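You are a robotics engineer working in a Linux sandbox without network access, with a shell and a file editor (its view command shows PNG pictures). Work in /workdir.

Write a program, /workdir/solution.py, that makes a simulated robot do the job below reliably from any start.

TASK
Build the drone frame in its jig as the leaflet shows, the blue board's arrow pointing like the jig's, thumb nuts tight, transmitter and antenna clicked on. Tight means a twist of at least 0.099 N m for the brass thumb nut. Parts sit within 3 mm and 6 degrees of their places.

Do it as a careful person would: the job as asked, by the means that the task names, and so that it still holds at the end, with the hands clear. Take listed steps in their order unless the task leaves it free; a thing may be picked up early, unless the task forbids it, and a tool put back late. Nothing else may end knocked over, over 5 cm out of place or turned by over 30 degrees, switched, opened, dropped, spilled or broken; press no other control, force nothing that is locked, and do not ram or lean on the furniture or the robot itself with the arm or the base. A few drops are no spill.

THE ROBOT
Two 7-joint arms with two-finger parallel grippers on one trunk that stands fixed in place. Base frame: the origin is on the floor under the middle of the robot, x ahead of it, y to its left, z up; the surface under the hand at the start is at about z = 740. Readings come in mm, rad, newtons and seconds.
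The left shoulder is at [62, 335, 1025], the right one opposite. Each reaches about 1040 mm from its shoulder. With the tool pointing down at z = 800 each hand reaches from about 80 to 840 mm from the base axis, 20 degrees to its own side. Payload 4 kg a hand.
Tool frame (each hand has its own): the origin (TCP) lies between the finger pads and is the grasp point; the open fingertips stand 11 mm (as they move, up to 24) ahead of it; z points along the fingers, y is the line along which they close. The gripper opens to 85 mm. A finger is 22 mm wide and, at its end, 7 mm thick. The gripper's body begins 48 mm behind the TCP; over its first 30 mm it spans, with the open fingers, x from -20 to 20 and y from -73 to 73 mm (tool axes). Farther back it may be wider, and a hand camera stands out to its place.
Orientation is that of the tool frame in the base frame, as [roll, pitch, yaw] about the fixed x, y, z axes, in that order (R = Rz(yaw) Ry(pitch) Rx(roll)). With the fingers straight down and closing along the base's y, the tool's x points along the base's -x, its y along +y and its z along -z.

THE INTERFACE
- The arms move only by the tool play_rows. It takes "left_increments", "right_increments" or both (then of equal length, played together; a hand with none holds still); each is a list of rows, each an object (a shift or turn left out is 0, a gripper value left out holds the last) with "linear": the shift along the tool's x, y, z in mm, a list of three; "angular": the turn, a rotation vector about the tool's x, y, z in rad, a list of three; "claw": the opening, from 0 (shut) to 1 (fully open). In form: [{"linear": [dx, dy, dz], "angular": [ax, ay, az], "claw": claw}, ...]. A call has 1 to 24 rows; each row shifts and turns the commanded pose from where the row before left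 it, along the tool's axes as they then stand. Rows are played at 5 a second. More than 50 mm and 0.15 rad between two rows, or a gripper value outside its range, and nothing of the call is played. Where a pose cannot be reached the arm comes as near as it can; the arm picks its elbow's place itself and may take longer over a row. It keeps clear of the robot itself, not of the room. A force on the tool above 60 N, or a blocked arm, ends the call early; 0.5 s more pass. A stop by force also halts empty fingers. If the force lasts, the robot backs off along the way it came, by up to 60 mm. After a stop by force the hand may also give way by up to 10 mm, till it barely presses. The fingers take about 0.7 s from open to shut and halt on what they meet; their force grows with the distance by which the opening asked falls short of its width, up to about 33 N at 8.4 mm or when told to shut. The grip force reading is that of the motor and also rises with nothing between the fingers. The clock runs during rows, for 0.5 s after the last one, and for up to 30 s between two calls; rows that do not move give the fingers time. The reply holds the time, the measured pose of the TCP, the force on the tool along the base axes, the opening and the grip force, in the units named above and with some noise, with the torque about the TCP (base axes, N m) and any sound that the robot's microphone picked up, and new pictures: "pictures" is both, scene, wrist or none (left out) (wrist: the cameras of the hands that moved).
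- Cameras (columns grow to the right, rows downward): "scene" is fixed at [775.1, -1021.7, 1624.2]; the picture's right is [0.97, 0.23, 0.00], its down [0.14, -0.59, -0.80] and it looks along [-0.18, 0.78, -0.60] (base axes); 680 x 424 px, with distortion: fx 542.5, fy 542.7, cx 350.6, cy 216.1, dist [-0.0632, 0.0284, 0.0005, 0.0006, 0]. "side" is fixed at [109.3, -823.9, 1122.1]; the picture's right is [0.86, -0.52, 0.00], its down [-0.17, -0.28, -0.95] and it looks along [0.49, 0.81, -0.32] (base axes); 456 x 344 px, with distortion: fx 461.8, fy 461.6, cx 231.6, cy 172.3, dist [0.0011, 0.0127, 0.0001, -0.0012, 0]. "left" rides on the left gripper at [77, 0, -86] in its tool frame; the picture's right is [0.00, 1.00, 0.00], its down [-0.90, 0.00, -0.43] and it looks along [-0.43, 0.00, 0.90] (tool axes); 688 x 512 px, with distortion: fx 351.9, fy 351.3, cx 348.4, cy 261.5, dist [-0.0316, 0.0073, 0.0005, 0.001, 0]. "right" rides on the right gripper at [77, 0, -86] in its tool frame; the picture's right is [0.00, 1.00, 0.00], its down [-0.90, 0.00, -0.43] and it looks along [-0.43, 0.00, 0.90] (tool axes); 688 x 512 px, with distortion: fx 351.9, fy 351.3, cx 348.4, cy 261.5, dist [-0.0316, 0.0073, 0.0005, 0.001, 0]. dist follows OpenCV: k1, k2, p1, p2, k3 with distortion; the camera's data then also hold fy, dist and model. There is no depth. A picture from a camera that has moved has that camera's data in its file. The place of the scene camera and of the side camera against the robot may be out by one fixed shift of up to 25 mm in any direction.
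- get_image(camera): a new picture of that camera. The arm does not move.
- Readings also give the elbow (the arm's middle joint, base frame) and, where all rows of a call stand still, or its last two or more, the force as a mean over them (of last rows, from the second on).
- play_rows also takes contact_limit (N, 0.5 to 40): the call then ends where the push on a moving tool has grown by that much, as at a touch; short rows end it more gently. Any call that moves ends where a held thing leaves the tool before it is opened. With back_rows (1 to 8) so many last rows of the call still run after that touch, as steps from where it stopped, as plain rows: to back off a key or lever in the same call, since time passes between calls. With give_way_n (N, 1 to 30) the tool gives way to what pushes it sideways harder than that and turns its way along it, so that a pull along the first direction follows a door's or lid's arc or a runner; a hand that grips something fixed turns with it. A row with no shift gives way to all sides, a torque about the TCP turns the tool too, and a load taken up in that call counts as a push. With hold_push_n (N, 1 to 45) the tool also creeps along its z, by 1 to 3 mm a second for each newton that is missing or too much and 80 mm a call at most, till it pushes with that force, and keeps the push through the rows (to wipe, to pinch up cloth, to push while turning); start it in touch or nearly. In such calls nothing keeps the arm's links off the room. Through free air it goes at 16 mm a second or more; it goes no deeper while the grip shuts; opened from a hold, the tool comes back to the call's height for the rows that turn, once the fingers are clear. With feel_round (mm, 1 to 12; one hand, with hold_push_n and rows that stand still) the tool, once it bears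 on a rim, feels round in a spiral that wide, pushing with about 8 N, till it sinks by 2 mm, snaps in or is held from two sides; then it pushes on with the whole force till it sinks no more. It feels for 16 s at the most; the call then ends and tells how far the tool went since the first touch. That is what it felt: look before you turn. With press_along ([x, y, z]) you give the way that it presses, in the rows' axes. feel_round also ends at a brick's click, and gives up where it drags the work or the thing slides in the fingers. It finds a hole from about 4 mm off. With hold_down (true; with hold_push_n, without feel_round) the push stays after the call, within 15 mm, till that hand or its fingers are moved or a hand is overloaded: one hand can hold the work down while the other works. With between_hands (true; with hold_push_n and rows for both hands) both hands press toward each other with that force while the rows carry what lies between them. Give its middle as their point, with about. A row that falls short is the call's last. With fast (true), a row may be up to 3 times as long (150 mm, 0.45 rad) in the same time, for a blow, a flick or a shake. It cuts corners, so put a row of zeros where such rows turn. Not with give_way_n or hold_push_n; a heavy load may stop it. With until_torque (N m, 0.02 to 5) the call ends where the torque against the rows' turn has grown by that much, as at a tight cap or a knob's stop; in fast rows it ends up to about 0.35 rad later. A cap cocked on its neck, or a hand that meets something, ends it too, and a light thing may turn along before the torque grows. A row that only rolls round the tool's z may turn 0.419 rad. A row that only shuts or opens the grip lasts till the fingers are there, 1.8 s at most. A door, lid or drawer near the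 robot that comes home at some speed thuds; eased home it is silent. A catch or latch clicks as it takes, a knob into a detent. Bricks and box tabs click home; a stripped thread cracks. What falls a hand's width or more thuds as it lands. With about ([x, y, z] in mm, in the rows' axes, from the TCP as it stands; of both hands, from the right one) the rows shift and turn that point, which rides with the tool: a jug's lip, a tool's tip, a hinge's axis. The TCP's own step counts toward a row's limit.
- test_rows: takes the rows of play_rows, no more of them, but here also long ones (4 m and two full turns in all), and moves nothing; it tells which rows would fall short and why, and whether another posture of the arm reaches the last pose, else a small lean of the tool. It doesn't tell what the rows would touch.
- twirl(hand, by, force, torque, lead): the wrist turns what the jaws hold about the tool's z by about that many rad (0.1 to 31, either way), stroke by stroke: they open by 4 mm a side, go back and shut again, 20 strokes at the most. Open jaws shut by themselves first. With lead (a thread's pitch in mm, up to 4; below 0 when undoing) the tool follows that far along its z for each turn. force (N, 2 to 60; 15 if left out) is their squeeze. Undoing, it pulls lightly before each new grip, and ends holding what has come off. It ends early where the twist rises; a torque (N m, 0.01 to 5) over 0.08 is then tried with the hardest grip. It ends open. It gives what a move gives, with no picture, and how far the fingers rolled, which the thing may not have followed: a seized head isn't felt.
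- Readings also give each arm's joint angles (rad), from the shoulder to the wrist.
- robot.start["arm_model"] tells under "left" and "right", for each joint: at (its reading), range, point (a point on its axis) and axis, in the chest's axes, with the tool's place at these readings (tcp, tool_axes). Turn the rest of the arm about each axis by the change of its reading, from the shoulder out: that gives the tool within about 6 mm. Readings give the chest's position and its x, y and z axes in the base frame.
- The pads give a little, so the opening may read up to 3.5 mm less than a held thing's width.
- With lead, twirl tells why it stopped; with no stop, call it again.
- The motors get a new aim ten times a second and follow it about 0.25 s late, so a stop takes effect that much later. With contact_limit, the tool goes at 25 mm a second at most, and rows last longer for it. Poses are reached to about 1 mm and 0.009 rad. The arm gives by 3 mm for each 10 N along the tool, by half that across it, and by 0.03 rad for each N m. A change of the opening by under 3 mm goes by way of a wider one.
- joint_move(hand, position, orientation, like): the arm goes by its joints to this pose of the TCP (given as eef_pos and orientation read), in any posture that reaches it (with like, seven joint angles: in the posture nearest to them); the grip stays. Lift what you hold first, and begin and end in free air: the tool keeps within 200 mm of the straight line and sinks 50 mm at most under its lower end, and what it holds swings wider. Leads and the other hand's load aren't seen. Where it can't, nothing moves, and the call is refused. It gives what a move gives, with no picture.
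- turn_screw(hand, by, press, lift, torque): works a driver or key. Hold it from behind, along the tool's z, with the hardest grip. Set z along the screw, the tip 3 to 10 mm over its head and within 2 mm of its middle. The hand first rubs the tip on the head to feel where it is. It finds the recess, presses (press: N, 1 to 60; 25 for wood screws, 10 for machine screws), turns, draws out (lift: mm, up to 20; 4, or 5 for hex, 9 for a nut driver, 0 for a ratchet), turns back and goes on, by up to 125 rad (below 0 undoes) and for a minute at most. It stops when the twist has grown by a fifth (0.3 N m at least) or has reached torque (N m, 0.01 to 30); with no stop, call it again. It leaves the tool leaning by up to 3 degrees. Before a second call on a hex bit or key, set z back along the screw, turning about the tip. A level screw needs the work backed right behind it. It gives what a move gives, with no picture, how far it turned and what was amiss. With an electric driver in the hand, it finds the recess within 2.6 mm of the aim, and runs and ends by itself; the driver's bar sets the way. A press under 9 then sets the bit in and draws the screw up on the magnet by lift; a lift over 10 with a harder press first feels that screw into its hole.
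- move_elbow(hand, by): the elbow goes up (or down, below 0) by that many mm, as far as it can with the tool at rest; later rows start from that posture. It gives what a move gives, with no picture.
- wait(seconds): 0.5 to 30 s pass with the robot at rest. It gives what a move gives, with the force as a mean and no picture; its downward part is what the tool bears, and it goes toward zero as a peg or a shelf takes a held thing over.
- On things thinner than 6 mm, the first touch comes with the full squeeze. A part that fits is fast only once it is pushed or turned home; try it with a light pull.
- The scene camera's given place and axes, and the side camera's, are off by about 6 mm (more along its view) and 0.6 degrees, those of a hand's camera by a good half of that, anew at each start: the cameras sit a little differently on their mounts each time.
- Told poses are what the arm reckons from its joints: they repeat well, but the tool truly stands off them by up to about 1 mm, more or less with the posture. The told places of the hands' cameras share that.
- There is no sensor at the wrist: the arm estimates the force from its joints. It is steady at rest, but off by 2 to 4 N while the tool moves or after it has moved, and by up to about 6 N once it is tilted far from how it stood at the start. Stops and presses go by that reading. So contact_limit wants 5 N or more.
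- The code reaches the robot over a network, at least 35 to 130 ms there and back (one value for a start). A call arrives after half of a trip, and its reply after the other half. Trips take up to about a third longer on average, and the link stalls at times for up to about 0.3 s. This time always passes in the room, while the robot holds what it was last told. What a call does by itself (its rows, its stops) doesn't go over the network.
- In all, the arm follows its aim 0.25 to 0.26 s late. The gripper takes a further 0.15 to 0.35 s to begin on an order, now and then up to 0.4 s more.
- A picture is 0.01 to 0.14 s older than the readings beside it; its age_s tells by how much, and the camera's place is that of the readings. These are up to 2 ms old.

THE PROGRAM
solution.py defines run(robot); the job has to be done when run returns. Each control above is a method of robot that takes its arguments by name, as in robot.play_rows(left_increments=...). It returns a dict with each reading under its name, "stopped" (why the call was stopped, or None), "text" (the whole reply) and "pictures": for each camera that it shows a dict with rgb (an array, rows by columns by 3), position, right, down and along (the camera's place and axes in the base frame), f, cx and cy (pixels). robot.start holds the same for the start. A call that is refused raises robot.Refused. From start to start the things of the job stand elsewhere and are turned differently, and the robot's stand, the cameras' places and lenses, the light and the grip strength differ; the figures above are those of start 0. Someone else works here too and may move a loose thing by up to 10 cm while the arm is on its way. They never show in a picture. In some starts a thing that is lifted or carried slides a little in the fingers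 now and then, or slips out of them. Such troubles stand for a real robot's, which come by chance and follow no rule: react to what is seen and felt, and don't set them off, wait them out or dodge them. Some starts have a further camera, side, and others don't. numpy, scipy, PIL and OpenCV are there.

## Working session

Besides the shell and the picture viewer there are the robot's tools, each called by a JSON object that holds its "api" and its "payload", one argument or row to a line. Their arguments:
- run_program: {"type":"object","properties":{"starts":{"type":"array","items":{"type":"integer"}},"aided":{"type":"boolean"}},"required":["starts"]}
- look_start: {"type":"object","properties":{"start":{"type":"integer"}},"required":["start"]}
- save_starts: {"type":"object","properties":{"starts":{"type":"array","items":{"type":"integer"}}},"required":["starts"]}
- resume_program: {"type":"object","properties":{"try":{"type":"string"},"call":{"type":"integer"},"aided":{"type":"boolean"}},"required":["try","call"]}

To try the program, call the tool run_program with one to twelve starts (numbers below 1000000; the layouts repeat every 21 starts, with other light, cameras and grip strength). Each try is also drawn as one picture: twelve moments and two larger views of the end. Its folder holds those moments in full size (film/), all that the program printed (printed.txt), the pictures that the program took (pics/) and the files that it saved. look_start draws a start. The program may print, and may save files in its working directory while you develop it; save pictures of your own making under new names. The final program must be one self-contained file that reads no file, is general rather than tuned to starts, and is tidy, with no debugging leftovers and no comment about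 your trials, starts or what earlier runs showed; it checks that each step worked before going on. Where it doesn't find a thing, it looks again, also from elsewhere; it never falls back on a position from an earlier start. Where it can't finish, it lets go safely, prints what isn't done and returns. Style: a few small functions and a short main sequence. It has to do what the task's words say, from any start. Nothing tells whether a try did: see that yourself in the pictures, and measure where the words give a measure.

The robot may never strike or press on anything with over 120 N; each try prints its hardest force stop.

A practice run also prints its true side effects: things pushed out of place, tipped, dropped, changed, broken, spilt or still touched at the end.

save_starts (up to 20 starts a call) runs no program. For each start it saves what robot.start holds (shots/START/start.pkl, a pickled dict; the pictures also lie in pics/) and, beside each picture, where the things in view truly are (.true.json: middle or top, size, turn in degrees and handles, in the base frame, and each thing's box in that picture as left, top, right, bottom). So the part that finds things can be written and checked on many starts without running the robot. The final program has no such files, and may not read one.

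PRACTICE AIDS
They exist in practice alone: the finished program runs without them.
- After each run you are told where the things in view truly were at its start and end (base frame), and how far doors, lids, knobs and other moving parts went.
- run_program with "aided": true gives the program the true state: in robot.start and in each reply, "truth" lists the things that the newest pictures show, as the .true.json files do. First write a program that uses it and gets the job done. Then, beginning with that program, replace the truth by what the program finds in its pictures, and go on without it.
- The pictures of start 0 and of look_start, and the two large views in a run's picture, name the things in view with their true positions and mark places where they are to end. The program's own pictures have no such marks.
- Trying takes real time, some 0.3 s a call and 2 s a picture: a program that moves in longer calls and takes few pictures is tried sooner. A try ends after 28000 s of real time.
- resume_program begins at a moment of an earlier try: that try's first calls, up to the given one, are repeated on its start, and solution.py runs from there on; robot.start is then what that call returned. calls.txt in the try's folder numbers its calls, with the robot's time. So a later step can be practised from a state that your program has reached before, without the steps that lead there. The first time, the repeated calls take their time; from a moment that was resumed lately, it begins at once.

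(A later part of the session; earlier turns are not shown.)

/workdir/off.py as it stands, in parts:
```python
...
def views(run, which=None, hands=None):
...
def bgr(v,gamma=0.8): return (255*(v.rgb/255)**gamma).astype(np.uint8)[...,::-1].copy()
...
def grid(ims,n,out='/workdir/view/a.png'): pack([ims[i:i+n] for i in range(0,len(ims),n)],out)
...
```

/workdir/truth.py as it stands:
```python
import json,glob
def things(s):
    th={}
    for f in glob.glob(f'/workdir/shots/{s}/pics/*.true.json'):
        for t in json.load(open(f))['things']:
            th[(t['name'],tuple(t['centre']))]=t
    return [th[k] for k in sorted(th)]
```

{"api": "resume_program", "payload": {
  "try": "012_start118",
  "call": 272
}}

```text
start 118: the program ran to its end; ended at 411 s after 33 calls; force stops 0; side effects: none; picture: runs/013_start118/film.png
truly, at the start (base frame, mm): bottom plate middle [438.0, 294.0, 771.0], turned -158.0 degrees; middle plate middle [647.0, 249.0, 763.0], turned -103.0 degrees; top plate middle [725.0, 291.0, 754.0], turned -89.0 degrees; orange motor arm middle [456.0, 129.0, 757.0], turned 12.0 degrees; orange motor arm middle [414.0, 31.0, 757.0], turned -46.0 degrees; silver motor arm middle [610.0, -191.0, 757.0], turned 68.0 degrees; silver motor arm middle [752.0, -166.0, 757.0], turned 170.0 degrees; purple spacer middle [745.0, -254.0, 755.0], turned 132.0 degrees; purple spacer middle [423.0, -386.0, 755.0], turned 43.0 degrees; purple spacer middle [476.0, -92.0, 755.0], turned -88.0 degrees; purple spacer middle [442.0, -242.0, 755.0], turned 72.0 degrees; red speed controller middle [552.0, 466.0, 754.0], turned -102.0 degrees; blue flight controller middle [595.0, 372.0, 744.0], turned -102.0 degrees; orange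 camera middle [872.0, 397.0, 750.0], turned 157.0 degrees; brass thumb nut middle [471.0, -353.0, 745.0], turned 20.0 degrees; brass thumb nut middle [731.0, -342.0, 753.0], turned 51.0 degrees
truly, at the end (base frame, mm): bottom plate middle [638.0, 50.0, 789.0], turned -90.0 degrees; middle plate middle [638.0, 50.0, 783.0], turned 90.0 degrees; top plate middle [725.0, 291.0, 754.0], turned -89.0 degrees; orange motor arm middle [690.0, -19.0, 784.0], turned -41.0 degrees; orange motor arm middle [585.0, -18.0, 784.0], turned -140.0 degrees; silver motor arm middle [584.0, 119.0, 784.0], turned 140.0 degrees; silver motor arm middle [691.0, 119.0, 784.0], turned 40.0 degrees; purple spacer middle [745.0, -254.0, 755.0], turned 132.0 degrees; purple spacer middle [423.0, -386.0, 755.0], turned 43.0 degrees; purple spacer middle [476.0, -92.0, 755.0], turned -88.0 degrees; purple spacer middle [442.0, -242.0, 755.0], turned 72.0 degrees; red speed controller middle [552.0, 466.0, 754.0], turned -102.0 degrees; blue flight controller middle [595.0, 372.0, 744.0], turned -102.0 degrees; brass thumb nut middle [471.0, -353.0, 745.0], turned 20.0 degrees; brass thumb nut middle [731.0, -342.0, 753.0], turned 51.0 degrees; brass thumb nut middle [884.0, -195.0, 745.0], turned 20.0 degrees
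stopped the transmitter cannot be gripped 6
```

```bash
cd /workdir && W=190 ./lg 013_start118 | grep -v ' \. . 1 \[' 
```

```text
 0.0 STEP 5 middle plate cpu 1
 0.0 plan <middle plate [649.30 251.68 752.34 y77.0 t1.9,0.3]> 0.76 left [-15.25 0.00 29.44 y0.0 l-0.0,-0.0] True 4
 372.2 . r 20 [498.70 -503.70 939.30 y-0.2 l0.4,0.1] e(-1.30 -0.45 -0.70 0.38 0.11 -0.23) g22.1 F[0.9, 0.5, 0.2] 
 375.2 . l 12 [540.50 304.80 868.80 y77.0 l2.1,0.6] e(-0.69 0.09 -1.20 0.19 0.28 0.01) g85.1 F[0.2, -0.5, 1.7] 
 376.0 # picture 1
 376.0 located <middle plate [646.59 250.58 752.08 y77.0 t1.7,-0.6]> 0.63
 376.0 plan <middle plate [646.59 250.58 752.08 y77.0 t1.7,-0.6]> -0.75 left [-15.25 0.00 29.44 y0.0 l-0.0,-0.0] True 1
 378.0 . l 2 [540.50 304.70 869.60 y76.9 l2.0,0.3] e(-0.21 -0.07 0.44 0.06 -0.05 -0.12) g45.3 F[0.2, -0.6, 1.6] 
 379.8 . l 6 [642.70 233.70 816.00 y77.0 l2.0,-0.4] e(0.17 -0.08 -0.01 0.22 0.14 0.01) g45.3 F[0.8, -0.4, 0.6] 
 380.6 # picture 2
 380.6 located <middle plate [646.73 250.34 751.70 y77.0 t1.8,-0.5]> 0.63
 380.6 plan <middle plate [646.73 250.34 751.70 y77.0 t1.8,-0.5]> -0.67 left [-15.25 0.00 29.44 y0.0 l-0.0,-0.0] True 1
 381.9 . l 2 [642.50 233.80 816.40 y77.0 l1.9,-0.5] e(-0.28 0.29 0.78 0.17 -0.08 0.02) g45.3 F[1.0, -0.5, 0.5] 
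 384.3 . l 5 {cl: 6} [642.90 234.00 780.20 y77.0 l1.6,-0.3] e(-0.35 -0.48 -0.36 -0.16 0.10 0.02) g45.3 F[2.4, 0.3, 1.5] 
 385.8 . l 2 [643.10 234.00 780.60 y77.0 l1.6,-0.3] e(-0.15 -0.48 0.04 -0.16 0.10 0.02) g34.0 F[2.4, 0.1, 1.7] 
 385.8 grasped [-0.56, 0.0, 0.02]
 392.1 . l 24 [636.60 65.30 853.20 y-90.2 l-0.0,-0.0] e(-0.11 -0.36 -0.13 -0.09 -0.04 -0.00) g34.0 F[0.9, -0.2, 0.6] 
 392.9 # picture 3
 392.9 measured <jig [638.35 50.46 739.28 y-89.9 t0.1,-0.0]> (0.00 0.00 0.00 0.00 0.00 0.00)
 392.9 held (-0.05 -0.06 0.20 0.47 0.01 0.01) 0.55
 392.9 off (1.63 0.98 -8.41 0.18 0.57 0.26)
 400.4 # picture 4
 400.4 measured <jig [638.18 50.58 739.42 y-89.9 t0.1,-0.1]> (0.00 0.00 0.00 0.00 0.00 0.00)
 400.4 held (-0.03 -0.03 0.07 0.06 -0.02 0.05) 0.57
 400.4 off (0.18 0.46 0.30 -0.23 0.06 -0.06)
 407.6 . l 24 {cl: 10} [637.90 66.10 801.20 y-89.8 l-0.0,0.3] e(-0.31 -0.20 1.66 -0.08 -0.08 0.03) g34.0 F[0.6, 0.5, 4.6] 
 407.6 short middle plate 0.09 (0.25 0.14 -0.09 0.11 0.12 -0.05)
 409.0 . l 2 [637.90 66.40 799.10 y-89.8 l-0.0,0.3] e(-0.31 0.10 -0.44 -0.08 -0.08 0.03) g42.8 F[1.6, 0.3, 1.0] 
 409.9 . l 2 [637.50 66.40 844.90 y-89.8 l-0.1,0.3] e(-0.71 0.10 0.36 -0.20 -0.08 0.03) g42.8 F[1.5, -0.1, 0.1] 
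 410.7 # picture 5
 410.7 measured <jig [637.99 50.57 739.31 y-89.9 t0.0,-0.0]> (0.01 -0.12 -0.01 0.02 -0.05 0.11)
 410.7 seated middle plate (0.07 -0.07 -0.01 0.10 -0.09 -0.07) 0.63
 410.7 STEP 6 transmitter cpu 4
 410.7 plan <transmitter [693.33 -589.10 754.58 y147.9 t0.2,91.9]> 20 None None False 0
 410.7 TROUBLE the transmitter cannot be gripped
```

```bash
cd /workdir && grep -h "candidate" runs/012_start118/log.txt | cut -c9-120; for r in 011_start116 011_start121 011_start4 012_start116 012_start4 011_start118; do echo $r; grep -h "candidate <transm\|candidate <antenna" runs/$r/log.txt | cut -c9-120; done; cat t_det.py
```

```text
candidate <jig [539.33 61.28 775.85 y-157.7 t-13.6,-10.5]> 0.51 0.09 5
candidate <jig [899.83 295.64 739.34 y-166.8 t0.3,-1.4]> 0.53 0.09 2
candidate <jig [900.78 297.58 739.06 y-168.7 t-0.1,0.4]> 0.53 0.09 2
candidate <jig [636.91 52.50 739.25 y-89.8 t0.2,0.2]> 0.83 0.72 2
candidate <spacer [473.76 -90.57 739.52 y146.0 t0.5,-0.1]> 0.97 0.73 7
candidate <spacer [473.77 -90.57 739.47 y-53.7 t0.5,-0.1]> 0.97 0.76 7
candidate <spacer [440.08 -240.49 739.37 y75.5 t0.0,0.1]> 0.96 0.71 6
candidate <spacer [420.82 -385.19 739.60 y-77.1 t-0.1,0.2]> 0.97 0.74 6
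candidate <spacer [742.76 -253.29 739.02 y-131.3 t0.5,-0.4]> 0.96 0.75 6
candidate <top plate [727.38 292.86 753.20 y91.1 t-0.1,0.1]> 0.95 0.86 6
candidate <red board [553.87 467.48 750.19 y167.9 t1.2,0.5]> 0.78 0.81 4
candidate <blue board [597.82 377.90 738.32 y82.9 t-5.4,-0.8]> 0.73 0.35 3
candidate <blue board [597.10 373.69 738.52 y-102.1 t0.8,-1.5]> 0.83 0.58 3
candidate <antenna [586.46 478.63 751.24 y-46.0 t34.2,-78.6]> 0.43 0.10 4
candidate <antenna [560.81 539.49 759.96 y-5.6 t-16.9,-43.9]> 0.48 0.10 3
candidate <antenna [711.22 576.38 752.20 y141.9 t20.6,-39.5]> 0.51 0.14 2
candidate <antenna [563.45 537.94 765.89 y-79.1 t-17.5,-45.4]> 0.48 0.08 3
candidate <antenna [588.65 469.11 753.77 y33.8 t18.8,-88.6]> 0.43 0.08 4
candidate <antenna [500.58 -746.06 745.60 y-135.7 t-82.8,-37.9]> 0.44 0.13 2
candidate <antenna [366.61 -259.57 739.31 y-67.1 t0.1,0.1]> 0.70 0.50 5
candidate <antenna [500.51 -748.29 755.57 y3.1 t-87.1,-24.8]> 0.46 0.14 2
candidate <antenna [366.62 -259.56 739.32 y-22.1 t0.1,0.1]> 0.67 0.50 5
candidate <nut [883.72 -194.05 738.85 y-64.9 t0.8,-2.4]> 1.01 0.76 4
candidate <nut [505.43 -234.77 739.72 y-36.8 t2.0,0.6]> 0.94 0.74 6
candidate <nut [468.82 -350.98 739.87 y31.2 t2.8,0.9]> 0.82 0.62 6
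candidate <nut [729.42 -342.24 747.50 y48.6 t-1.8,0.3]> 0.93 0.70 4
candidate <camera [533.09 558.55 770.22 y-78.3 t15.5,20.7]> 0.39 0.08 4
candidate <camera [532.56 554.80 763.57 y-82.7 t1.6,7.1]> 0.41 0.09 3
candidate <camera [694.85 546.76 768.28 y90.3 t5.0,-1.3]> 0.37 0.07 3
candidate <camera [596.18 549.69 766.63 y77.2 t6.6,-3.0]> 0.42 0.07 2
candidate <camera [530.03 554.63 754.82 y-93.5 t-17.8,23.9]> 0.39 0.06 4
candidate <camera [482.66 131.20 735.01 y98.4 t0.8,-1.1]> 0.57 0.17 7
candidate <camera [886.72 394.42 739.25 y157.9 t0.0,-0.9]> 0.92 0.68 2
candidate <orange arm [417.97 122.22 738.84 y12.6 t0.5,-0.0]> 0.83 0.57 6
candidate <orange arm [855.85 327.48 757.14 y74.9 t5.3,-11.9]> 0.60 0.09 2
candidate <orange arm [839.63 303.49 753.73 y62.6 t-13.9,-10.7]> 0.60 0.13 2
candidate <orange arm [734.62 681.27 759.18 y132.3 t13.0,0.3]> 0.39 0.05 3
candidate <orange arm [518.23 142.38 766.01 y-158.4 t6.7,12.7]> 0.45 0.09 4
candidate <orange arm [387.55 62.45 738.97 y-46.0 t-0.5,0.4]> 0.81 0.56 8
candidate <silver arm [528.82 462.50 762.32 y94.6 t21.8,13.7]> 0.36 0.04 4
candidate <silver arm [523.28 614.41 753.81 y-86.0 t-8.3,-9.8]> 0.39 0.06 3
candidate <silver arm [258.41 700.53 770.08 y-90.7 t-11.6,-2.3]> 0.35 0.09 2
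candidate <silver arm [761.60 620.08 782.95 y-72.8 t9.5,9.0]> 0.38 0.06 2
candidate <silver arm [510.38 612.69 768.10 y73.8 t-7.9,1.6]> 0.42 0.06 2
candidate <silver arm [516.15 598.15 772.75 y-51.6 t-2.7,2.6]> 0.37 0.05 2
candidate <silver arm [522.18 588.93 766.37 y-67.3 t-8.5,-1.1]> 0.37 0.04 4
candidate <silver arm [505.53 592.64 765.08 y37.2 t-2.7,2.6]> 0.36 0.05 4
candidate <silver arm [417.96 122.21 738.87 y12.5 t0.2,-0.1]> 0.77 0.47 6
candidate <silver arm [889.99 326.00 763.84 y-87.4 t-17.5,-3.3]> 0.64 0.25 2
candidate <silver arm [844.26 301.08 732.87 y65.2 t-0.9,-17.5]> 0.65 0.16 2
candidate <silver arm [792.75 644.38 770.11 y-95.5 t15.5,10.2]> 0.46 0.11 1
candidate <silver arm [826.98 590.32 740.74 y-126.7 t-12.0,5.9]> 0.39 0.05 1
candidate <silver arm [670.80 485.75 760.53 y80.4 t-9.1,-5.8]> 0.40 0.05 2
candidate <silver arm [684.56 662.32 768.97 y-75.1 t-3.7,-6.0]> 0.35 0.04 3
candidate <silver arm [843.77 300.23 737.35 y67.5 t-0.7,-3.7]> 0.64 0.14 2
candidate <silver arm [700.78 494.96 740.43 y108.7 t14.9,-2.8]> 0.36 0.03 3
candidate <silver arm [531.23 570.53 783.04 y-2.7 t-1.1,-1.4]> 0.43 0.08 2
candidate <silver arm [582.50 379.62 738.04 y86.2 t-0.8,-5.1]> 0.40 0.05 2
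candidate <silver arm [662.05 421.80 743.51 y166.2 t-1.7,-3.1]> 0.43 0.09 2
candidate <silver arm [491.18 628.83 743.96 y67.7 t-6.3,-8.4]> 0.46 0.07 2
candidate <silver arm [520.50 143.59 769.87 y-28.8 t-8.4,-13.4]> 0.46 0.08 4
candidate <silver arm [418.41 121.23 739.26 y12.8 t-6.8,-1.0]> 0.67 0.42 5
candidate <silver arm [384.79 60.36 738.59 y-42.3 t-2.3,7.2]> 0.76 0.32 8
candidate <silver arm [883.97 69.77 753.97 y145.2 t10.9,-10.5]> 0.49 0.14 3
candidate <silver arm [887.03 158.71 785.33 y-143.8 t13.3,-4.0]> 0.51 0.19 3
candidate <silver arm [880.06 6.74 757.97 y-164.4 t-0.3,-1.7]> 0.50 0.11 3
candidate <silver arm [790.65 -172.64 739.93 y170.2 t-0.2,0.3]> 0.71 0.61 6
candidate <silver arm [790.66 -172.64 739.93 y170.1 t-0.2,0.2]> 0.70 0.61 6
candidate <silver arm [661.32 25.02 744.01 y85.7 t-6.1,-21.1]> 0.55 0.13 4
candidate <silver arm [592.70 -228.40 739.24 y67.8 t-0.0,-0.0]> 0.68 0.46 4
candidate <silver arm [592.87 -228.06 738.90 y67.6 t-0.1,-0.9]> 0.71 0.48 3
candidate <silver arm [613.72 352.30 743.38 y-77.7 t-8.6,-11.5]> 0.41 0.06 3
candidate <silver arm [510.23 145.47 761.18 y-150.7 t14.9,-4.8]> 0.45 0.11 3
candidate <silver arm [524.71 126.71 786.45 y-62.2 t17.5,8.0]> 0.45 0.08 4
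candidate <silver arm [417.98 122.22 738.87 y12.5 t0.2,-0.2]> 0.77 0.47 6
candidate <silver arm [385.55 61.68 736.43 y-46.2 t-5.7,10.4]> 0.77 0.36 8
candidate <silver arm [417.98 122.18 738.86 y12.5 t0.0,-0.2]> 0.78 0.47 7
candidate <silver arm [387.54 62.43 738.84 y-46.0 t-0.7,0.4]> 0.76 0.45 8
candidate <silver arm [229.17 -188.07 739.92 y-93.2 t1.0,-7.8]> 0.41 0.10 5
candidate <silver arm [605.63 -24.40 754.54 y126.1 t-14.7,8.3]> 0.44 0.04 4
candidate <silver arm [603.45 -22.66 751.59 y128.5 t4.0,-15.7]> 0.42 0.03 5
candidate <silver arm [417.98 122.19 738.84 y12.5 t0.1,-0.2]> 0.77 0.47 7
candidate <silver arm [387.56 62.46 738.95 y-46.1 t-0.7,0.5]> 0.76 0.46 8
candidate <silver arm [878.19 4.57 750.89 y-165.0 t-13.1,1.6]> 0.50 0.11 3
candidate <silver arm [790.65 -172.63 739.91 y170.2 t-0.2,0.3]> 0.69 0.61 5
candidate <silver arm [790.93 -172.64 739.62 y170.2 t-0.4,0.3]> 0.74 0.52 4
candidate <silver arm [791.49 -172.58 740.00 y170.2 t-0.2,0.1]> 0.73 0.58 4
candidate <silver arm [666.18 24.81 748.84 y-114.0 t9.5,6.2]> 0.54 0.13 4
candidate <silver arm [593.84 -228.49 739.14 y67.7 t-0.2,-0.9]> 0.71 0.55 3
candidate <middle plate [394.29 468.99 734.52 y81.0 t2.1,2.6]> 0.38 0.03 3
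candidate <middle plate [758.66 582.46 768.17 y91.9 t14.8,-7.5]> 0.43 0.10 2
candidate <middle plate [748.00 550.46 766.07 y-96.8 t7.9,-12.1]> 0.40 0.06 3
candidate <middle plate [729.69 565.45 774.76 y-116.7 t0.3,-11.0]> 0.39 0.06 2
candidate <middle plate [649.30 251.68 752.34 y77.0 t1.9,0.3]> 0.72 0.62 4
candidate <transmitter [411.48 485.94 739.63 y105.3 t1.1,1.4]> 0.72 0.35 3
candidate <transmitter [740.33 579.93 762.95 y6.3 l-68.2,4.7]> 0.41 0.09 2
candidate <transmitter [714.71 563.66 781.29 y69.0 t35.3,-79.9]> 0.42 0.10 2
candidate <transmitter [616.37 572.05 774.38 y60.5 t55.6,-66.6]> 0.38 0.09 2
candidate <transmitter [610.58 375.07 740.14 y-124.5 t-31.8,2.5]> 0.44 0.12 3
candidate <transmitter [606.36 562.27 769.12 y69.6 t-4.6,-9.2]> 0.41 0.08 2
candidate <transmitter [606.71 560.91 769.35 y-122.6 t-52.5,-69.1]> 0.44 0.17 2
candidate <transmitter [551.73 540.65 778.59 y-173.8 t-47.8,70.3]> 0.37 0.10 2
candidate <transmitter [558.37 568.50 784.69 y-50.6 t41.3,-0.2]> 0.36 0.07 3
candidate <transmitter [522.23 279.98 752.27 y-19.2 t90.7,1.5]> 0.37 0.06 5
candidate <transmitter [771.19 576.12 757.49 y22.4 t16.1,-21.0]> 0.56 0.11 1
candidate <transmitter [768.34 581.30 735.11 y-21.9 t-9.6,-3.4]> 0.58 0.10 1
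candidate <transmitter [713.85 569.29 751.01 y88.2 t3.3,-23.7]> 0.40 0.06 2
candidate <transmitter [615.59 559.42 778.49 y-55.8 t-59.9,20.2]> 0.37 0.09 2
candidate <transmitter [559.71 576.02 765.54 y140.4 t-3.9,3.1]> 0.39 0.08 2
candidate <transmitter [411.48 485.95 739.60 y105.3 t1.1,1.4]> 0.72 0.35 3
candidate <transmitter [367.47 -270.16 743.56 y-127.4 t-27.5,-1.5]> 0.78 0.18 6
candidate <transmitter [259.66 -31.00 774.53 y152.1 t0.1,-56.2]> 0.53 0.34 2
candidate <transmitter [693.08 -560.61 750.56 y4.5 t-0.1,91.9]> 0.66 0.41 2
candidate <transmitter [693.33 -589.10 754.58 y147.9 t0.2,91.9]> 0.80 0.46 1
candidate <transmitter [692.66 -607.49 753.79 y-76.3 t2.8,95.0]> 0.64 0.29 2
candidate <transmitter [653.02 -565.16 763.74 y97.6 t-24.8,52.5]> 0.40 0.09 2
candidate <transmitter [554.51 -579.14 750.19 y-174.2 t-41.3,59.3]> 0.45 0.11 2
candidate <transmitter [467.18 -369.30 749.32 y-11.7 t-77.8,30.8]> 0.69 0.12 6
candidate <transmitter [1036.16 -646.80 747.41 y18.4 t2.9,11.6]> 0.38 0.11 1
candidate <transmitter [1023.77 -663.43 756.95 y-8.9 t-0.4,29.9]> 0.38 0.07 1
candidate <transmitter [984.41 -687.37 781.67 y103.8 t-90.5,45.6]> 0.60 0.21 1
candidate <transmitter [982.96 -453.96 748.75 y28.2 t51.0,-4.6]> 0.56 0.17 2
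candidate <transmitter [963.38 -670.27 763.91 y161.0 t-46.5,63.6]> 0.56 0.22 1
candidate <transmitter [953.21 -652.77 757.97 y102.2 t-39.9,64.5]> 0.53 0.31 1
candidate <transmitter [955.23 -616.18 749.05 y159.4 t0.3,51.8]> 0.59 0.37 1
candidate <transmitter [946.23 -568.10 760.79 y95.2 t0.2,51.9]> 0.65 0.39 1
candidate <transmitter [952.87 -587.11 752.27 y-179.4 t0.5,51.7]> 0.64 0.35 1
candidate <transmitter [947.16 -619.04 759.29 y-61.2 t0.5,51.8]> 0.61 0.36 1
candidate <transmitter [952.37 -459.09 751.90 y-25.5 t89.8,-6.6]> 0.51 0.09 2
candidate <transmitter [922.18 -453.12 746.25 y-178.4 t59.2,0.2]> 0.53 0.15 2
candidate <transmitter [903.06 -457.55 738.96 y66.8 t59.3,-0.0]> 0.57 0.17 2
candidate <transmitter [888.46 -457.07 748.03 y-6.8 t83.0,0.5]> 0.58 0.12 2
candidate <transmitter [864.22 -452.94 749.64 y31.8 t54.6,-10.1]> 0.51 0.13 2
candidate <transmitter [850.20 -456.15 756.36 y177.2 t81.5,-0.1]> 0.48 0.21 2
candidate <transmitter [821.96 -456.94 739.54 y120.8 t59.2,0.2]> 0.51 0.17 2
candidate <transmitter [823.18 -460.50 755.87 y33.4 t80.7,-0.5]> 0.48 0.12 2
candidate <transmitter [789.44 -454.12 745.19 y151.5 t66.5,15.2]> 0.55 0.09 2
candidate <transmitter [757.52 -459.67 749.50 y85.2 t91.0,-0.6]> 0.45 0.11 4
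candidate <transmitter [692.37 -543.86 752.60 y2.7 t1.4,95.0]> 0.60 0.19 3
candidate <transmitter [708.13 -457.23 739.52 y-63.0 t61.8,1.0]> 0.47 0.12 4
candidate <transmitter [999.97 -455.26 744.26 y170.4 t63.6,16.4]> 0.51 0.09 2
candidate <transmitter [990.85 -452.70 751.02 y-168.3 t50.2,-0.9]> 0.51 0.16 2
candidate <transmitter [979.64 -454.85 747.25 y-29.0 t50.7,4.4]> 0.57 0.18 2
candidate <transmitter [958.55 -455.00 746.93 y171.0 t50.3,2.7]> 0.51 0.15 2
candidate <transmitter [954.47 -454.24 747.97 y140.8 t52.4,7.8]> 0.52 0.16 2
candidate <transmitter [941.82 -552.28 755.65 y-123.3 t-35.7,75.7]> 0.36 0.12 2
candidate <transmitter [944.58 -460.08 747.00 y70.2 t80.8,-15.0]> 0.54 0.16 2
candidate <transmitter [940.06 -454.10 748.30 y20.6 t50.2,-2.2]> 0.51 0.15 2
candidate <transmitter [924.87 -456.37 744.44 y64.0 t56.5,-10.2]> 0.57 0.19 2
candidate <transmitter [842.74 -452.42 750.69 y-177.4 t50.7,0.2]> 0.51 0.12 2
candidate <transmitter [769.92 -454.57 746.88 y146.8 t52.1,6.3]> 0.53 0.15 2
candidate <transmitter [732.86 -454.27 743.92 y-0.7 t61.5,-0.0]> 0.46 0.13 4
candidate <transmitter [710.17 -459.05 753.11 y77.5 t91.0,-2.4]> 0.49 0.11 4
candidate <transmitter [679.84 -455.78 748.57 y35.5 t60.6,0.1]> 0.39 0.13 4
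candidate <transmitter [662.61 -535.34 776.70 y-173.5 t76.0,22.2]> 0.37 0.09 2
candidate <transmitter [659.14 -458.62 739.72 y112.0 t90.5,-0.1]> 0.48 0.14 3
candidate <transmitter [647.25 -455.19 742.25 y6.3 t65.3,-2.8]> 0.55 0.07 3
candidate <transmitter [621.07 -453.59 746.23 y0.2 t61.4,-0.2]> 0.53 0.18 2
candidate <transmitter [595.57 -455.67 746.55 y-14.2 t52.1,1.9]> 0.58 0.17 2
candidate <transmitter [563.70 -575.45 742.92 y-121.9 t-19.3,14.5]> 0.46 0.10 2
candidate <transmitter [560.82 -453.39 750.32 y-5.8 t52.3,-0.1]> 0.58 0.15 2
candidate <transmitter [544.06 -455.03 745.53 y-13.5 t52.8,-7.3]> 0.49 0.13 4
candidate <transmitter [521.43 -458.35 747.02 y13.0 t91.1,-0.2]> 0.50 0.14 4
candidate <transmitter [499.87 -458.62 748.83 y16.9 t91.0,1.1]> 0.46 0.14 4
candidate <transmitter [489.05 -455.51 745.56 y50.3 t53.3,-8.4]> 0.45 0.16 4
candidate <transmitter [358.30 -269.55 756.69 y-132.7 t-39.6,86.9]> 0.78 0.16 6
candidate <transmitter [539.28 184.53 782.70 y175.7 t3.8,75.0]> 0.38 0.02 6
candidate <transmitter [489.85 -454.92 746.87 y-21.2 t49.2,0.8]> 0.47 0.10 4
candidate <transmitter [428.48 -453.90 747.59 y16.7 t62.7,-14.4]> 0.51 0.06 4
candidate <transmitter [372.82 -267.43 739.64 y-109.8 t-9.0,-23.2]> 0.77 0.18 6
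candidate <transmitter [523.69 -455.74 745.05 y10.7 t49.9,-1.8]> 0.48 0.15 4
candidate <transmitter [515.23 -455.69 745.81 y-5.0 t49.7,-0.6]> 0.47 0.14 4
candidate <transmitter [476.37 -454.66 747.23 y-34.4 t49.5,0.3]> 0.48 0.14 4
candidate <transmitter [462.44 -455.52 745.59 y114.6 t54.2,8.6]> 0.48 0.10 3
candidate <transmitter [458.28 -455.04 747.97 y12.8 t48.7,-2.9]> 0.44 0.10 4
candidate <transmitter [458.95 -455.14 747.23 y-16.3 t48.7,0.1]> 0.46 0.10 4
candidate <transmitter [432.48 -452.59 749.46 y1.1 t57.8,-0.5]> 0.51 0.13 4
candidate <transmitter [419.94 -457.33 745.33 y-7.4 t47.6,-3.4]> 0.47 0.09 4
candidate <transmitter [368.21 -271.65 749.71 y-164.4 t-72.9,-34.7]> 0.80 0.23 6
candidate <bottom plate [535.63 612.02 757.18 y97.7 t-9.4,15.0]> 0.56 0.12 2
candidate <bottom plate [553.19 649.87 758.30 y100.6 t1.9,-4.0]> 0.57 0.12 2
candidate <bottom plate [441.58 295.64 745.79 y21.8 t11.5,1.0]> 0.76 0.34 5
candidate <bottom plate [441.81 297.13 744.89 y22.1 t2.1,-4.1]> 0.81 0.67 6
011_start116
candidate <antenna [593.69 461.42 761.25 y148.8 t13.7,-98.8]> 0.43 0.13 4
candidate <antenna [562.30 540.49 765.10 y143.1 t-20.0,-49.5]> 0.48 0.08 3
candidate <antenna [554.37 545.53 750.94 y40.7 t-8.2,-28.5]> 0.48 0.10 3
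candidate <antenna [720.31 568.07 773.27 y40.6 t8.2,-91.9]> 0.45 0.09 2
candidate <antenna [728.08 568.83 778.46 y85.8 t8.8,-95.6]> 0.45 0.08 2
candidate <antenna [611.69 580.51 763.19 y119.3 t25.2,86.8]> 0.44 0.09 2
candidate <antenna [610.75 578.02 755.77 y-124.9 t17.2,83.6]> 0.45 0.09 2
candidate <antenna [556.36 544.05 760.62 y0.2 t-8.6,-20.8]> 0.48 0.13 3
candidate <antenna [827.13 -189.12 740.30 y172.4 t0.2,-0.2]> 0.65 0.54 3
candidate <antenna [585.74 448.12 750.32 y139.6 t-45.5,-70.1]> 0.44 0.15 4
candidate <antenna [503.22 -746.48 755.77 y152.0 t-90.0,-35.8]> 0.46 0.13 2
candidate <antenna [504.26 -746.01 757.20 y16.6 t-91.1,-39.9]> 0.46 0.13 2
candidate <antenna [826.88 -188.69 738.83 y-98.0 t0.4,-0.1]> 0.64 0.55 2
candidate <transmitter [734.91 570.56 756.01 y95.0 t14.4,82.5]> 0.42 0.08 2
candidate <transmitter [705.15 572.69 783.10 y-101.6 l-77.7,-3.4]> 0.43 0.12 2
candidate <transmitter [611.44 559.16 784.22 y80.8 t-8.9,-8.5]> 0.38 0.15 3
< truncated lines 201-238 >
...73.98 y-94.7 t71.0,0.4]> 0.49 0.23 4
candidate <transmitter [645.35 -641.65 757.32 y-91.3 t15.0,93.6]> 0.59 0.21 1
candidate <transmitter [644.92 -656.50 755.54 y-109.5 t11.2,97.4]> 0.61 0.12 1
candidate <transmitter [644.95 -663.24 764.71 y-168.0 t-0.3,100.9]> 0.63 0.30 1
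candidate <transmitter [646.56 -683.78 766.97 y-12.3 l-10.8,-77.0]> 0.49 0.17 2
candidate <transmitter [653.40 -543.74 780.95 y103.8 t72.1,-0.3]> 0.47 0.21 3
candidate <transmitter [643.98 -547.14 771.09 y160.2 t72.0,-0.2]> 0.50 0.20 3
candidate <transmitter [611.59 -556.07 753.16 y120.1 t68.5,14.0]> 0.48 0.18 3
candidate <transmitter [595.34 -555.84 753.86 y104.4 t70.0,13.5]> 0.47 0.18 3
candidate <transmitter [600.71 -559.13 739.12 y55.9 t35.8,-4.6]> 0.42 0.08 3
candidate <transmitter [546.34 -551.89 748.84 y155.3 t38.9,0.9]> 0.42 0.13 2
candidate <transmitter [503.34 -556.50 747.68 y-146.3 t8.3,6.9]> 0.40 0.09 3
candidate <transmitter [462.91 -554.66 750.11 y68.0 t71.9,0.2]> 0.52 0.18 3
candidate <transmitter [409.35 -556.17 741.09 y96.2 t63.7,-6.9]> 0.45 0.09 3
candidate <transmitter [379.07 -557.68 740.93 y84.3 t71.4,0.2]> 0.54 0.21 3
candidate <transmitter [965.55 -550.92 760.29 y-47.6 t52.0,11.8]> 0.40 0.14 2
candidate <transmitter [962.94 -553.39 756.31 y24.7 t60.3,-6.1]> 0.53 0.19 1
candidate <transmitter [936.23 -549.14 760.86 y128.6 t69.9,0.3]> 0.67 0.29 1
candidate <transmitter [920.50 -547.49 765.50 y83.4 t70.1,0.1]> 0.61 0.27 1
candidate <transmitter [872.50 -549.19 761.47 y88.2 t70.1,0.1]> 0.61 0.26 1
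candidate <transmitter [857.22 -548.68 762.96 y137.1 t70.1,0.0]> 0.62 0.27 1
candidate <transmitter [841.33 -553.06 750.97 y-9.4 t70.0,0.3]> 0.61 0.28 1
candidate <transmitter [826.35 -549.64 757.78 y100.2 t74.4,1.5]> 0.59 0.15 1
candidate <transmitter [801.29 -552.72 752.34 y-110.8 t70.0,0.2]> 0.60 0.34 1
candidate <transmitter [752.30 -552.88 753.05 y40.5 t72.1,0.1]> 0.56 0.22 2
candidate <transmitter [754.51 -555.19 746.11 y16.0 t72.1,0.1]> 0.60 0.22 2
candidate <transmitter [721.66 -551.71 756.74 y143.9 t72.1,0.2]> 0.55 0.23 2
candidate <transmitter [719.30 -393.54 757.48 y-46.8 t0.7,-89.4]> 0.46 0.16 3
candidate <transmitter [689.86 -552.80 756.38 y47.5 t84.6,-14.2]> 0.56 0.18 2
candidate <transmitter [697.99 -555.62 753.12 y30.7 t63.5,-9.6]> 0.61 0.23 2
candidate <transmitter [672.03 -553.96 757.70 y-85.8 t70.7,14.4]> 0.57 0.18 2
candidate <transmitter [598.86 -555.07 748.18 y83.8 t72.0,-0.2]> 0.51 0.16 3
candidate <transmitter [972.65 -549.78 749.46 y-160.4 t48.4,-0.8]> 0.41 0.13 2
candidate <transmitter [953.21 -550.19 746.96 y142.4 t41.9,7.0]> 0.43 0.13 2
candidate <transmitter [942.81 -554.70 749.36 y141.5 t78.9,13.5]> 0.50 0.13 2
candidate <transmitter [911.97 -551.09 755.52 y-90.4 t70.1,0.1]> 0.47 0.22 2
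candidate <transmitter [900.90 -550.60 757.41 y83.8 t69.9,0.5]> 0.46 0.24 2
candidate <transmitter [630.14 -556.87 750.48 y94.6 t70.6,13.9]> 0.47 0.15 3
candidate <transmitter [601.82 -555.32 743.65 y61.8 t42.0,-6.8]> 0.42 0.09 3
candidate <transmitter [486.26 -553.07 745.83 y37.4 t45.3,-2.5]> 0.49 0.12 3
candidate <transmitter [447.04 -554.86 744.55 y59.3 t48.6,0.1]> 0.45 0.15 3
candidate <transmitter [414.57 -554.94 749.05 y111.7 t71.1,0.4]> 0.46 0.19 3
candidate <transmitter [402.41 -554.35 750.69 y7.6 t72.1,-0.1]> 0.51 0.16 4
candidate <transmitter [689.91 174.86 757.55 y-109.2 t2.5,94.6]> 0.40 0.15 5
candidate <transmitter [694.80 -356.08 754.53 y90.4 t57.3,1.8]> 0.43 0.10 5
candidate <transmitter [590.15 -356.41 757.10 y6.5 t62.8,-13.9]> 0.43 0.08 4
candidate <transmitter [542.03 209.73 766.99 y156.2 t-1.7,16.4]> 0.40 0.07 6
candidate <transmitter [526.14 230.07 746.76 y80.0 t6.2,-1.6]> 0.62 0.09 6
candidate <transmitter [529.60 202.15 749.07 y89.2 t15.0,0.8]> 0.61 0.11 5
candidate <transmitter [498.58 224.98 749.52 y-147.5 t38.9,-38.8]> 0.58 0.09 7
candidate <transmitter [488.85 180.63 764.51 y-152.0 t-87.6,37.5]> 0.63 0.06 6
candidate <transmitter [419.31 -553.55 751.91 y67.6 t42.3,-12.0]> 0.44 0.07 4
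candidate <transmitter [371.92 -555.13 749.54 y35.9 t71.9,-0.3]> 0.48 0.17 3
012_start116
candidate <antenna [591.54 480.01 754.83 y163.1 t13.9,-100.4]> 0.44 0.18 4
candidate <antenna [564.97 540.30 768.35 y28.6 t-15.8,-47.2]> 0.48 0.12 3
candidate <antenna [563.42 541.13 765.22 y27.6 t-14.5,-44.2]> 0.50 0.11 3
candidate <antenna [668.56 600.73 747.54 y-163.6 t45.1,6.5]> 0.43 0.08 2
candidate <antenna [629.64 533.68 772.96 y-46.9 t-23.9,42.4]> 0.44 0.10 2
candidate <antenna [667.75 601.48 745.01 y5.0 t45.2,7.0]> 0.44 0.08 2
candidate <antenna [595.72 573.29 746.48 y-0.7 t-13.7,89.3]> 0.46 0.09 2
candidate <antenna [556.73 544.52 756.06 y20.9 t-6.6,-20.4]> 0.47 0.12 3
candidate <antenna [827.74 -189.99 738.17 y30.7 t-0.0,-0.5]> 0.58 0.47 3
candidate <antenna [581.25 442.99 752.78 y131.7 t-60.8,-67.1]> 0.44 0.15 4
candidate <antenna [502.79 -745.28 760.88 y-173.0 t-96.2,-25.7]> 0.45 0.16 2
candidate <antenna [500.32 -748.01 755.94 y109.8 t-93.0,-34.1]> 0.48 0.15 2
candidate <antenna [819.81 -186.87 738.23 y-33.9 t3.2,6.9]> 0.50 0.16 2
candidate <transmitter [738.12 564.21 758.10 y155.2 t-3.8,2.9]> 0.36 0.05 2
candidate <transmitter [698.07 571.09 776.63 y174.3 t93.8,21.8]> 0.42 0.08 2
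candidate <transmitter [586.40 559.84 757.75 y-175.0 t-71.3,63.7]> 0.40 0.14 2
candidate <transmitter [616.05 324.38 786.85 y-131.2 t-10.2,-56.3]> 0.36 0.07 3
candidate <transmitter [565.79 558.55 779.97 y-124.9 t-83.7,-19.7]> 0.41 0.12 2
candidate <transmitter [546.96 548.00 770.12 y106.3 t-45.9,73.3]> 0.36 0.09 2
candidate <transmitter [903.23 324.41 739.76 y69.7 t-0.2,-0.6]> 0.88 0.64 3
012_start4
candidate <antenna [494.04 463.36 750.28 y42.2 t9.7,-7.8]> 0.38 0.06 3
candidate <antenna [480.43 419.87 756.43 y-176.1 t-42.3,-0.9]> 0.39 0.05 3
candidate <antenna [501.63 463.51 759.24 y67.5 t24.6,-37.7]> 0.37 0.06 3
candidate <antenna [499.13 462.04 763.31 y-92.9 t19.9,-29.2]> 0.35 0.06 3
candidate <antenna [668.61 457.18 771.12 y150.0 t12.4,-43.4]> 0.42 0.07 2
candidate <antenna [616.84 445.78 767.21 y-101.8 t0.3,5.3]> 0.35 0.06 2
candidate <antenna [650.33 437.95 769.89 y49.6 t-13.9,-42.9]> 0.38 0.07 2
candidate <antenna [361.06 -241.84 740.15 y-5.9 t0.2,0.3]> 0.69 0.57 5
candidate <transmitter [737.35 415.96 749.75 y-130.1 t-61.8,-68.1]> 0.36 0.07 4
candidate <transmitter [717.25 413.21 756.90 y50.2 t-97.3,0.5]> 0.37 0.10 4
candidate <transmitter [670.93 478.94 780.36 y61.1 t88.0,0.2]> 0.37 0.08 3
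candidate <transmitter [553.54 428.96 757.34 y-119.1 t3.1,-13.2]> 0.35 0.04 4
candidate <transmitter [487.77 416.47 758.25 y141.4 t-89.3,13.4]> 0.35 0.08 4
candidate <transmitter [476.00 415.04 768.03 y156.8 t-99.4,2.2]> 0.35 0.10 4
candidate <transmitter [785.51 688.42 757.35 y128.6 t29.6,91.0]> 0.84 0.28 1
candidate <transmitter [653.07 467.59 780.96 y-115.8 t57.4,64.9]> 0.38 0.05 3
candidate <transmitter [653.73 471.28 781.32 y139.6 t49.5,74.1]> 0.36 0.05 3
candidate <transmitter [659.35 478.38 759.41 y144.3 t91.5,-6.3]> 0.37 0.06 3
candidate <transmitter [651.89 479.06 768.64 y-24.5 t88.5,0.7]> 0.35 0.08 3
candidate <transmitter [602.10 114.03 740.10 y-51.7 t-0.8,0.3]> 0.74 0.58 3
011_start118
candidate <antenna [561.19 542.05 764.50 y-41.4 t-14.7,-36.2]> 0.48 0.10 3
candidate <antenna [587.08 471.22 750.60 y-128.8 t21.6,-78.3]> 0.42 0.07 4
candidate <antenna [565.77 539.17 777.72 y152.4 t-12.3,-47.6]> 0.48 0.09 3
candidate <antenna [703.38 579.03 745.92 y-142.4 t22.2,-31.5]> 0.53 0.13 2
candidate <antenna [558.28 543.70 758.44 y89.9 t-7.2,-22.3]> 0.49 0.11 3
candidate <antenna [497.93 -752.38 750.42 y142.5 t-86.5,-22.3]> 0.48 0.14 2
candidate <antenna [368.12 -260.26 740.41 y9.6 t0.2,0.1]> 0.73 0.53 4
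candidate <antenna [498.33 -750.68 750.48 y162.3 t-83.3,-18.0]> 0.46 0.14 2
candidate <transmitter [410.77 485.33 741.16 y105.3 t1.1,1.4]> 0.72 0.44 3
candidate <transmitter [737.22 568.72 770.38 y110.6 t73.6,59.7]> 0.42 0.11 2
candidate <transmitter [718.75 561.82 776.82 y89.6 t-24.8,-76.7]> 0.44 0.09 2
candidate <transmitter [621.75 566.40 775.33 y141.0 t-14.7,-9.4]> 0.37 0.09 2
candidate <transmitter [592.79 554.35 768.87 y169.4 t-39.2,17.2]> 0.40 0.07 2
candidate <transmitter [557.77 576.20 765.42 y140.7 t-3.6,5.2]> 0.38 0.08 2
candidate <transmitter [547.10 570.89 777.38 y109.1 t36.6,-77.5]> 0.39 0.06 3
candidate <transmitter [773.11 577.13 754.50 y83.9 t12.5,-95.7]> 0.63 0.20 1
candidate <transmitter [772.60 580.51 755.71 y119.2 t11.6,-95.1]> 0.58 0.18 1
candidate <transmitter [706.88 575.90 759.15 y106.9 t23.5,-3.7]> 0.37 0.11 3
candidate <transmitter [705.70 578.16 767.17 y-110.1 t97.4,-6.1]> 0.42 0.09 2
candidate <transmitter [602.82 559.35 782.56 y-161.6 t-53.8,36.5]> 0.39 0.09 2
candidate <transmitter [551.32 568.93 781.91 y107.8 t-70.6,50.4]> 0.38 0.08 2
candidate <transmitter [378.76 -256.82 740.56 y64.1 t-0.3,-20.8]> 0.74 0.18 5
candidate <transmitter [693.44 -548.07 752.61 y-176.1 t0.9,96.3]> 0.65 0.25 3
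candidate <transmitter [613.67 -678.46 777.41 y85.9 t-73.0,-54.1]> 0.47 0.13 1
candidate <transmitter [579.79 -553.47 746.17 y-61.0 t38.2,-21.9]> 0.47 0.13 2
candidate <transmitter [565.20 -560.53 745.01 y-103.0 t17.2,0.0]> 0.40 0.08 2
candidate <transmitter [482.36 -361.67 752.87 y162.7 t-37.7,-74.4]> 0.60 0.16 5
candidate <transmitter [992.40 -670.49 770.87 y-117.5 t-18.8,-0.3]> 0.47 0.13 1
candidate <transmitter [1002.38 -457.44 755.38 y38.7 t84.3,0.8]> 0.40 0.20 2
candidate <transmitter [996.48 -456.90 742.44 y122.8 t61.3,-0.0]> 0.58 0.19 2
candidate <transmitter [995.29 -459.64 739.90 y143.5 t11.7,-20.1]> 0.39 0.05 2
candidate <transmitter [953.94 -587.48 752.72 y150.9 t-0.2,51.2]> 0.64 0.36 1
candidate <transmitter [939.91 -639.81 781.31 y-135.4 t-50.5,60.4]> 0.47 0.19 1
candidate <transmitter [953.39 -615.63 753.37 y-34.8 t-0.1,51.1]> 0.59 0.36 1
candidate <transmitter [958.22 -457.82 750.35 y-176.6 t85.0,-0.8]> 0.48 0.19 2
candidate <transmitter [953.89 -457.48 741.24 y64.7 t61.9,-0.1]> 0.56 0.19 2
candidate <transmitter [945.55 -459.12 742.73 y146.8 t56.4,8.9]> 0.49 0.18 2
candidate <transmitter [932.39 -456.71 742.50 y41.1 t61.4,0.0]> 0.55 0.18 2
candidate <transmitter [925.27 -457.17 741.38 y125.2 t61.4,0.2]> 0.52 0.19 2
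candidate <transmitter [862.40 -455.19 748.95 y151.8 t53.9,6.5]> 0.55 0.18 2
candidate <transmitter [856.91 -456.36 747.06 y-175.4 t52.3,-0.4]> 0.54 0.16 2
candidate <transmitter [693.42 -546.55 762.17 y92.6 t0.1,97.1]> 0.68 0.22 2
candidate <transmitter [654.05 -543.23 775.23 y105.1 t62.8,51.0]> 0.39 0.04 2
candidate <transmitter [1033.08 -566.42 748.27 y-158.7 t-13.7,59.7]> 0.39 0.07 1
candidate <transmitter [1016.77 -556.85 761.51 y19.9 t1.8,11.3]> 0.41 0.10 1
candidate <transmitter [1035.16 -574.62 752.07 y-143.7 t0.2,46.2]> 0.43 0.35 1
candidate <transmitter [995.98 -448.95 760.19 y-77.0 t63.0,-11.0]> 0.70 0.28 1
candidate <transmitter [1001.62 -458.91 737.91 y-88.9 t84.7,0.0]> 0.56 0.26 2
candidate <transmitter [963.94 -455.55 748.48 y151.9 t52.7,5.4]> 0.52 0.17 2
candidate <transmitter [956.83 -567.88 748.91 y-3.4 t-0.4,54.7]> 0.54 0.30 2
candidate <transmitter [945.10 -458.90 737.23 y179.0 t83.9,0.7]> 0.56 0.27 2
candidate <transmitter [897.27 -459.11 737.02 y89.9 t84.7,-0.2]> 0.57 0.26 2
candidate <transmitter [893.16 -458.27 748.37 y-20.9 t84.9,0.1]> 0.51 0.19 2
candidate <transmitter [871.17 -453.59 748.07 y178.6 t61.3,0.4]> 0.55 0.12 2
candidate <transmitter [820.81 -454.68 749.48 y-146.3 t53.9,-5.3]> 0.58 0.14 2
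candidate <transmitter [818.94 -455.12 745.01 y30.8 t61.4,-0.1]> 0.56 0.12 2
candidate <transmitter [758.94 -456.73 745.91 y-177.0 t51.0,-0.8]> 0.46 0.14 4
candidate <transmitter [738.03 -454.09 749.60 y81.3 t61.3,10.2]> 0.38 0.09 4
candidate <transmitter [713.38 -454.81 748.62 y7.9 t51.4,-1.6]> 0.41 0.10 4
candidate <transmitter [693.57 -544.55 753.03 y88.2 t-7.2,91.2]> 0.58 0.21 4
candidate <transmitter [694.92 -458.57 743.43 y70.2 t91.4,-0.3]> 0.44 0.15 3
candidate <transmitter [657.92 -455.97 746.97 y-173.8 t50.0,-0.8]> 0.48 0.09 3
candidate <transmitter [633.84 -455.19 744.47 y13.1 t59.1,0.3]> 0.46 0.12 3
candidate <transmitter [627.07 -453.83 749.39 y11.8 t51.6,-6.0]> 0.50 0.12 3
candidate <transmitter [609.36 -454.23 745.70 y5.1 t59.1,-0.1]> 0.59 0.18 2
candidate <transmitter [599.50 -455.50 743.71 y-32.9 t59.0,-0.2]> 0.54 0.19 2
candidate <transmitter [577.06 -453.61 746.61 y91.1 t59.3,0.0]> 0.53 0.19 2
candidate <transmitter [591.06 -536.75 769.40 y-46.7 t28.4,-18.0]> 0.43 0.08 2
candidate <transmitter [529.58 -455.37 748.70 y129.2 t56.0,11.1]> 0.44 0.15 4
candidate <transmitter [532.51 -455.21 748.73 y-25.7 t51.8,5.5]> 0.45 0.12 4
candidate <transmitter [506.27 -454.87 749.28 y167.5 t51.0,3.7]> 0.50 0.14 4
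candidate <transmitter [486.48 -454.08 746.16 y95.7 t60.1,-0.2]> 0.48 0.16 4
candidate <transmitter [486.58 -352.56 750.70 y79.9 t-8.0,-80.4]> 0.71 0.20 4
candidate <transmitter [671.78 226.15 761.60 y68.8 t-68.0,-54.2]> 0.63 0.10 5
candidate <transmitter [655.36 -279.23 751.57 y80.4 t88.8,-8.2]> 0.37 0.07 4
candidate <transmitter [427.40 -455.68 748.23 y8.3 t50.9,-1.1]> 0.46 0.10 4
candidate <transmitter [462.21 -455.05 749.36 y169.7 t51.3,1.1]> 0.45 0.10 3
candidate <transmitter [441.56 -455.82 747.72 y34.4 t53.1,-6.8]> 0.44 0.11 3
candidate <transmitter [428.27 -458.24 737.07 y88.5 t91.0,-0.2]> 0.50 0.16 3
candidate <transmitter [417.81 -453.48 749.45 y3.3 t60.6,-0.7]> 0.47 0.11 3
candidate <transmitter [368.85 -272.82 753.75 y-175.9 t-76.0,-42.2]> 0.75 0.19 5
from off import *
import sys
from truth import things
NAMES={'bottom plate':'bottom plate','middle plate':'middle plate','top plate':'top plate','orange arm':'orange motor arm','silver arm':'silver motor arm','spacer':'purple spacer','red board':'red speed controller','blue board':'blue flight controller','camera':'orange camera','nut':'brass thumb nut'}
COUNT={'orange arm':2,'silver arm':2,'spacer':4,'nut':4}
for s in map(int,sys.argv[1:]):
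    vs,k=surveyed2(s) if s>114 else surveyed(s); t0=time.time(); jig=k[0]
    known=[jig,find_leaflet(jig,vs)]; out=[f"{s} leaflet {fmt(known[1].pose[:2,3].round())} {time.time()-t0:.0f}s"]; ims=[]
    for kind in list(MARKS)[1:]:
        cands=[]; sol.trace=lambda w,*a: cands.append(a)
        n=COUNT.get(kind,1); f=detect(kind,n,vs,known); known+=f
        tr=[np.array(t['centre']) for t in things(s%21) if t['name']==NAMES.get(kind)]
        miss=[c for c in tr if min([norm(c-t.middle) for t in f]+[99])>(4 if s>114 else 6)]
        sc={id(a[0]):a[2] for a in cands}; false=max([a[2] for a in cands if all(norm(a[0].middle-t.middle)>t.shape.radius for t in f)]+[0])
        out.append(f"{kind[:3]} "+' '.join(f'{sc[id(t)]*100:.0f}'+(f't{np.degrees(tilt(t.pose)):.0f}' if tilt(t.pose)>.1 else '') for t in f)+f'|{false*100:.0f}'+(f' MISS {fmt(miss)} {fmt([min(f,key=lambda t:norm(t.middle-miss[0])).middle.round()] if f else [])}' if miss else '')+(' SHORT' if len(f)<n else ''))
    print('; '.join(out),f'{time.time()-t0:.0f}s',flush=True)
    pickle.dump([(t.kind,t.pose) for t in known],open(f'view/known{s}.pkl','wb'))
```

```bash
cd /workdir && export OMP_NUM_THREADS=1 OPENBLAS_NUM_THREADS=1 && python - <<'E'
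from off import *
vs=views('012_start118',[1,2,14,15])
grid([bgr(v) for v in vs],2)
E
```

```text
(no output)
```

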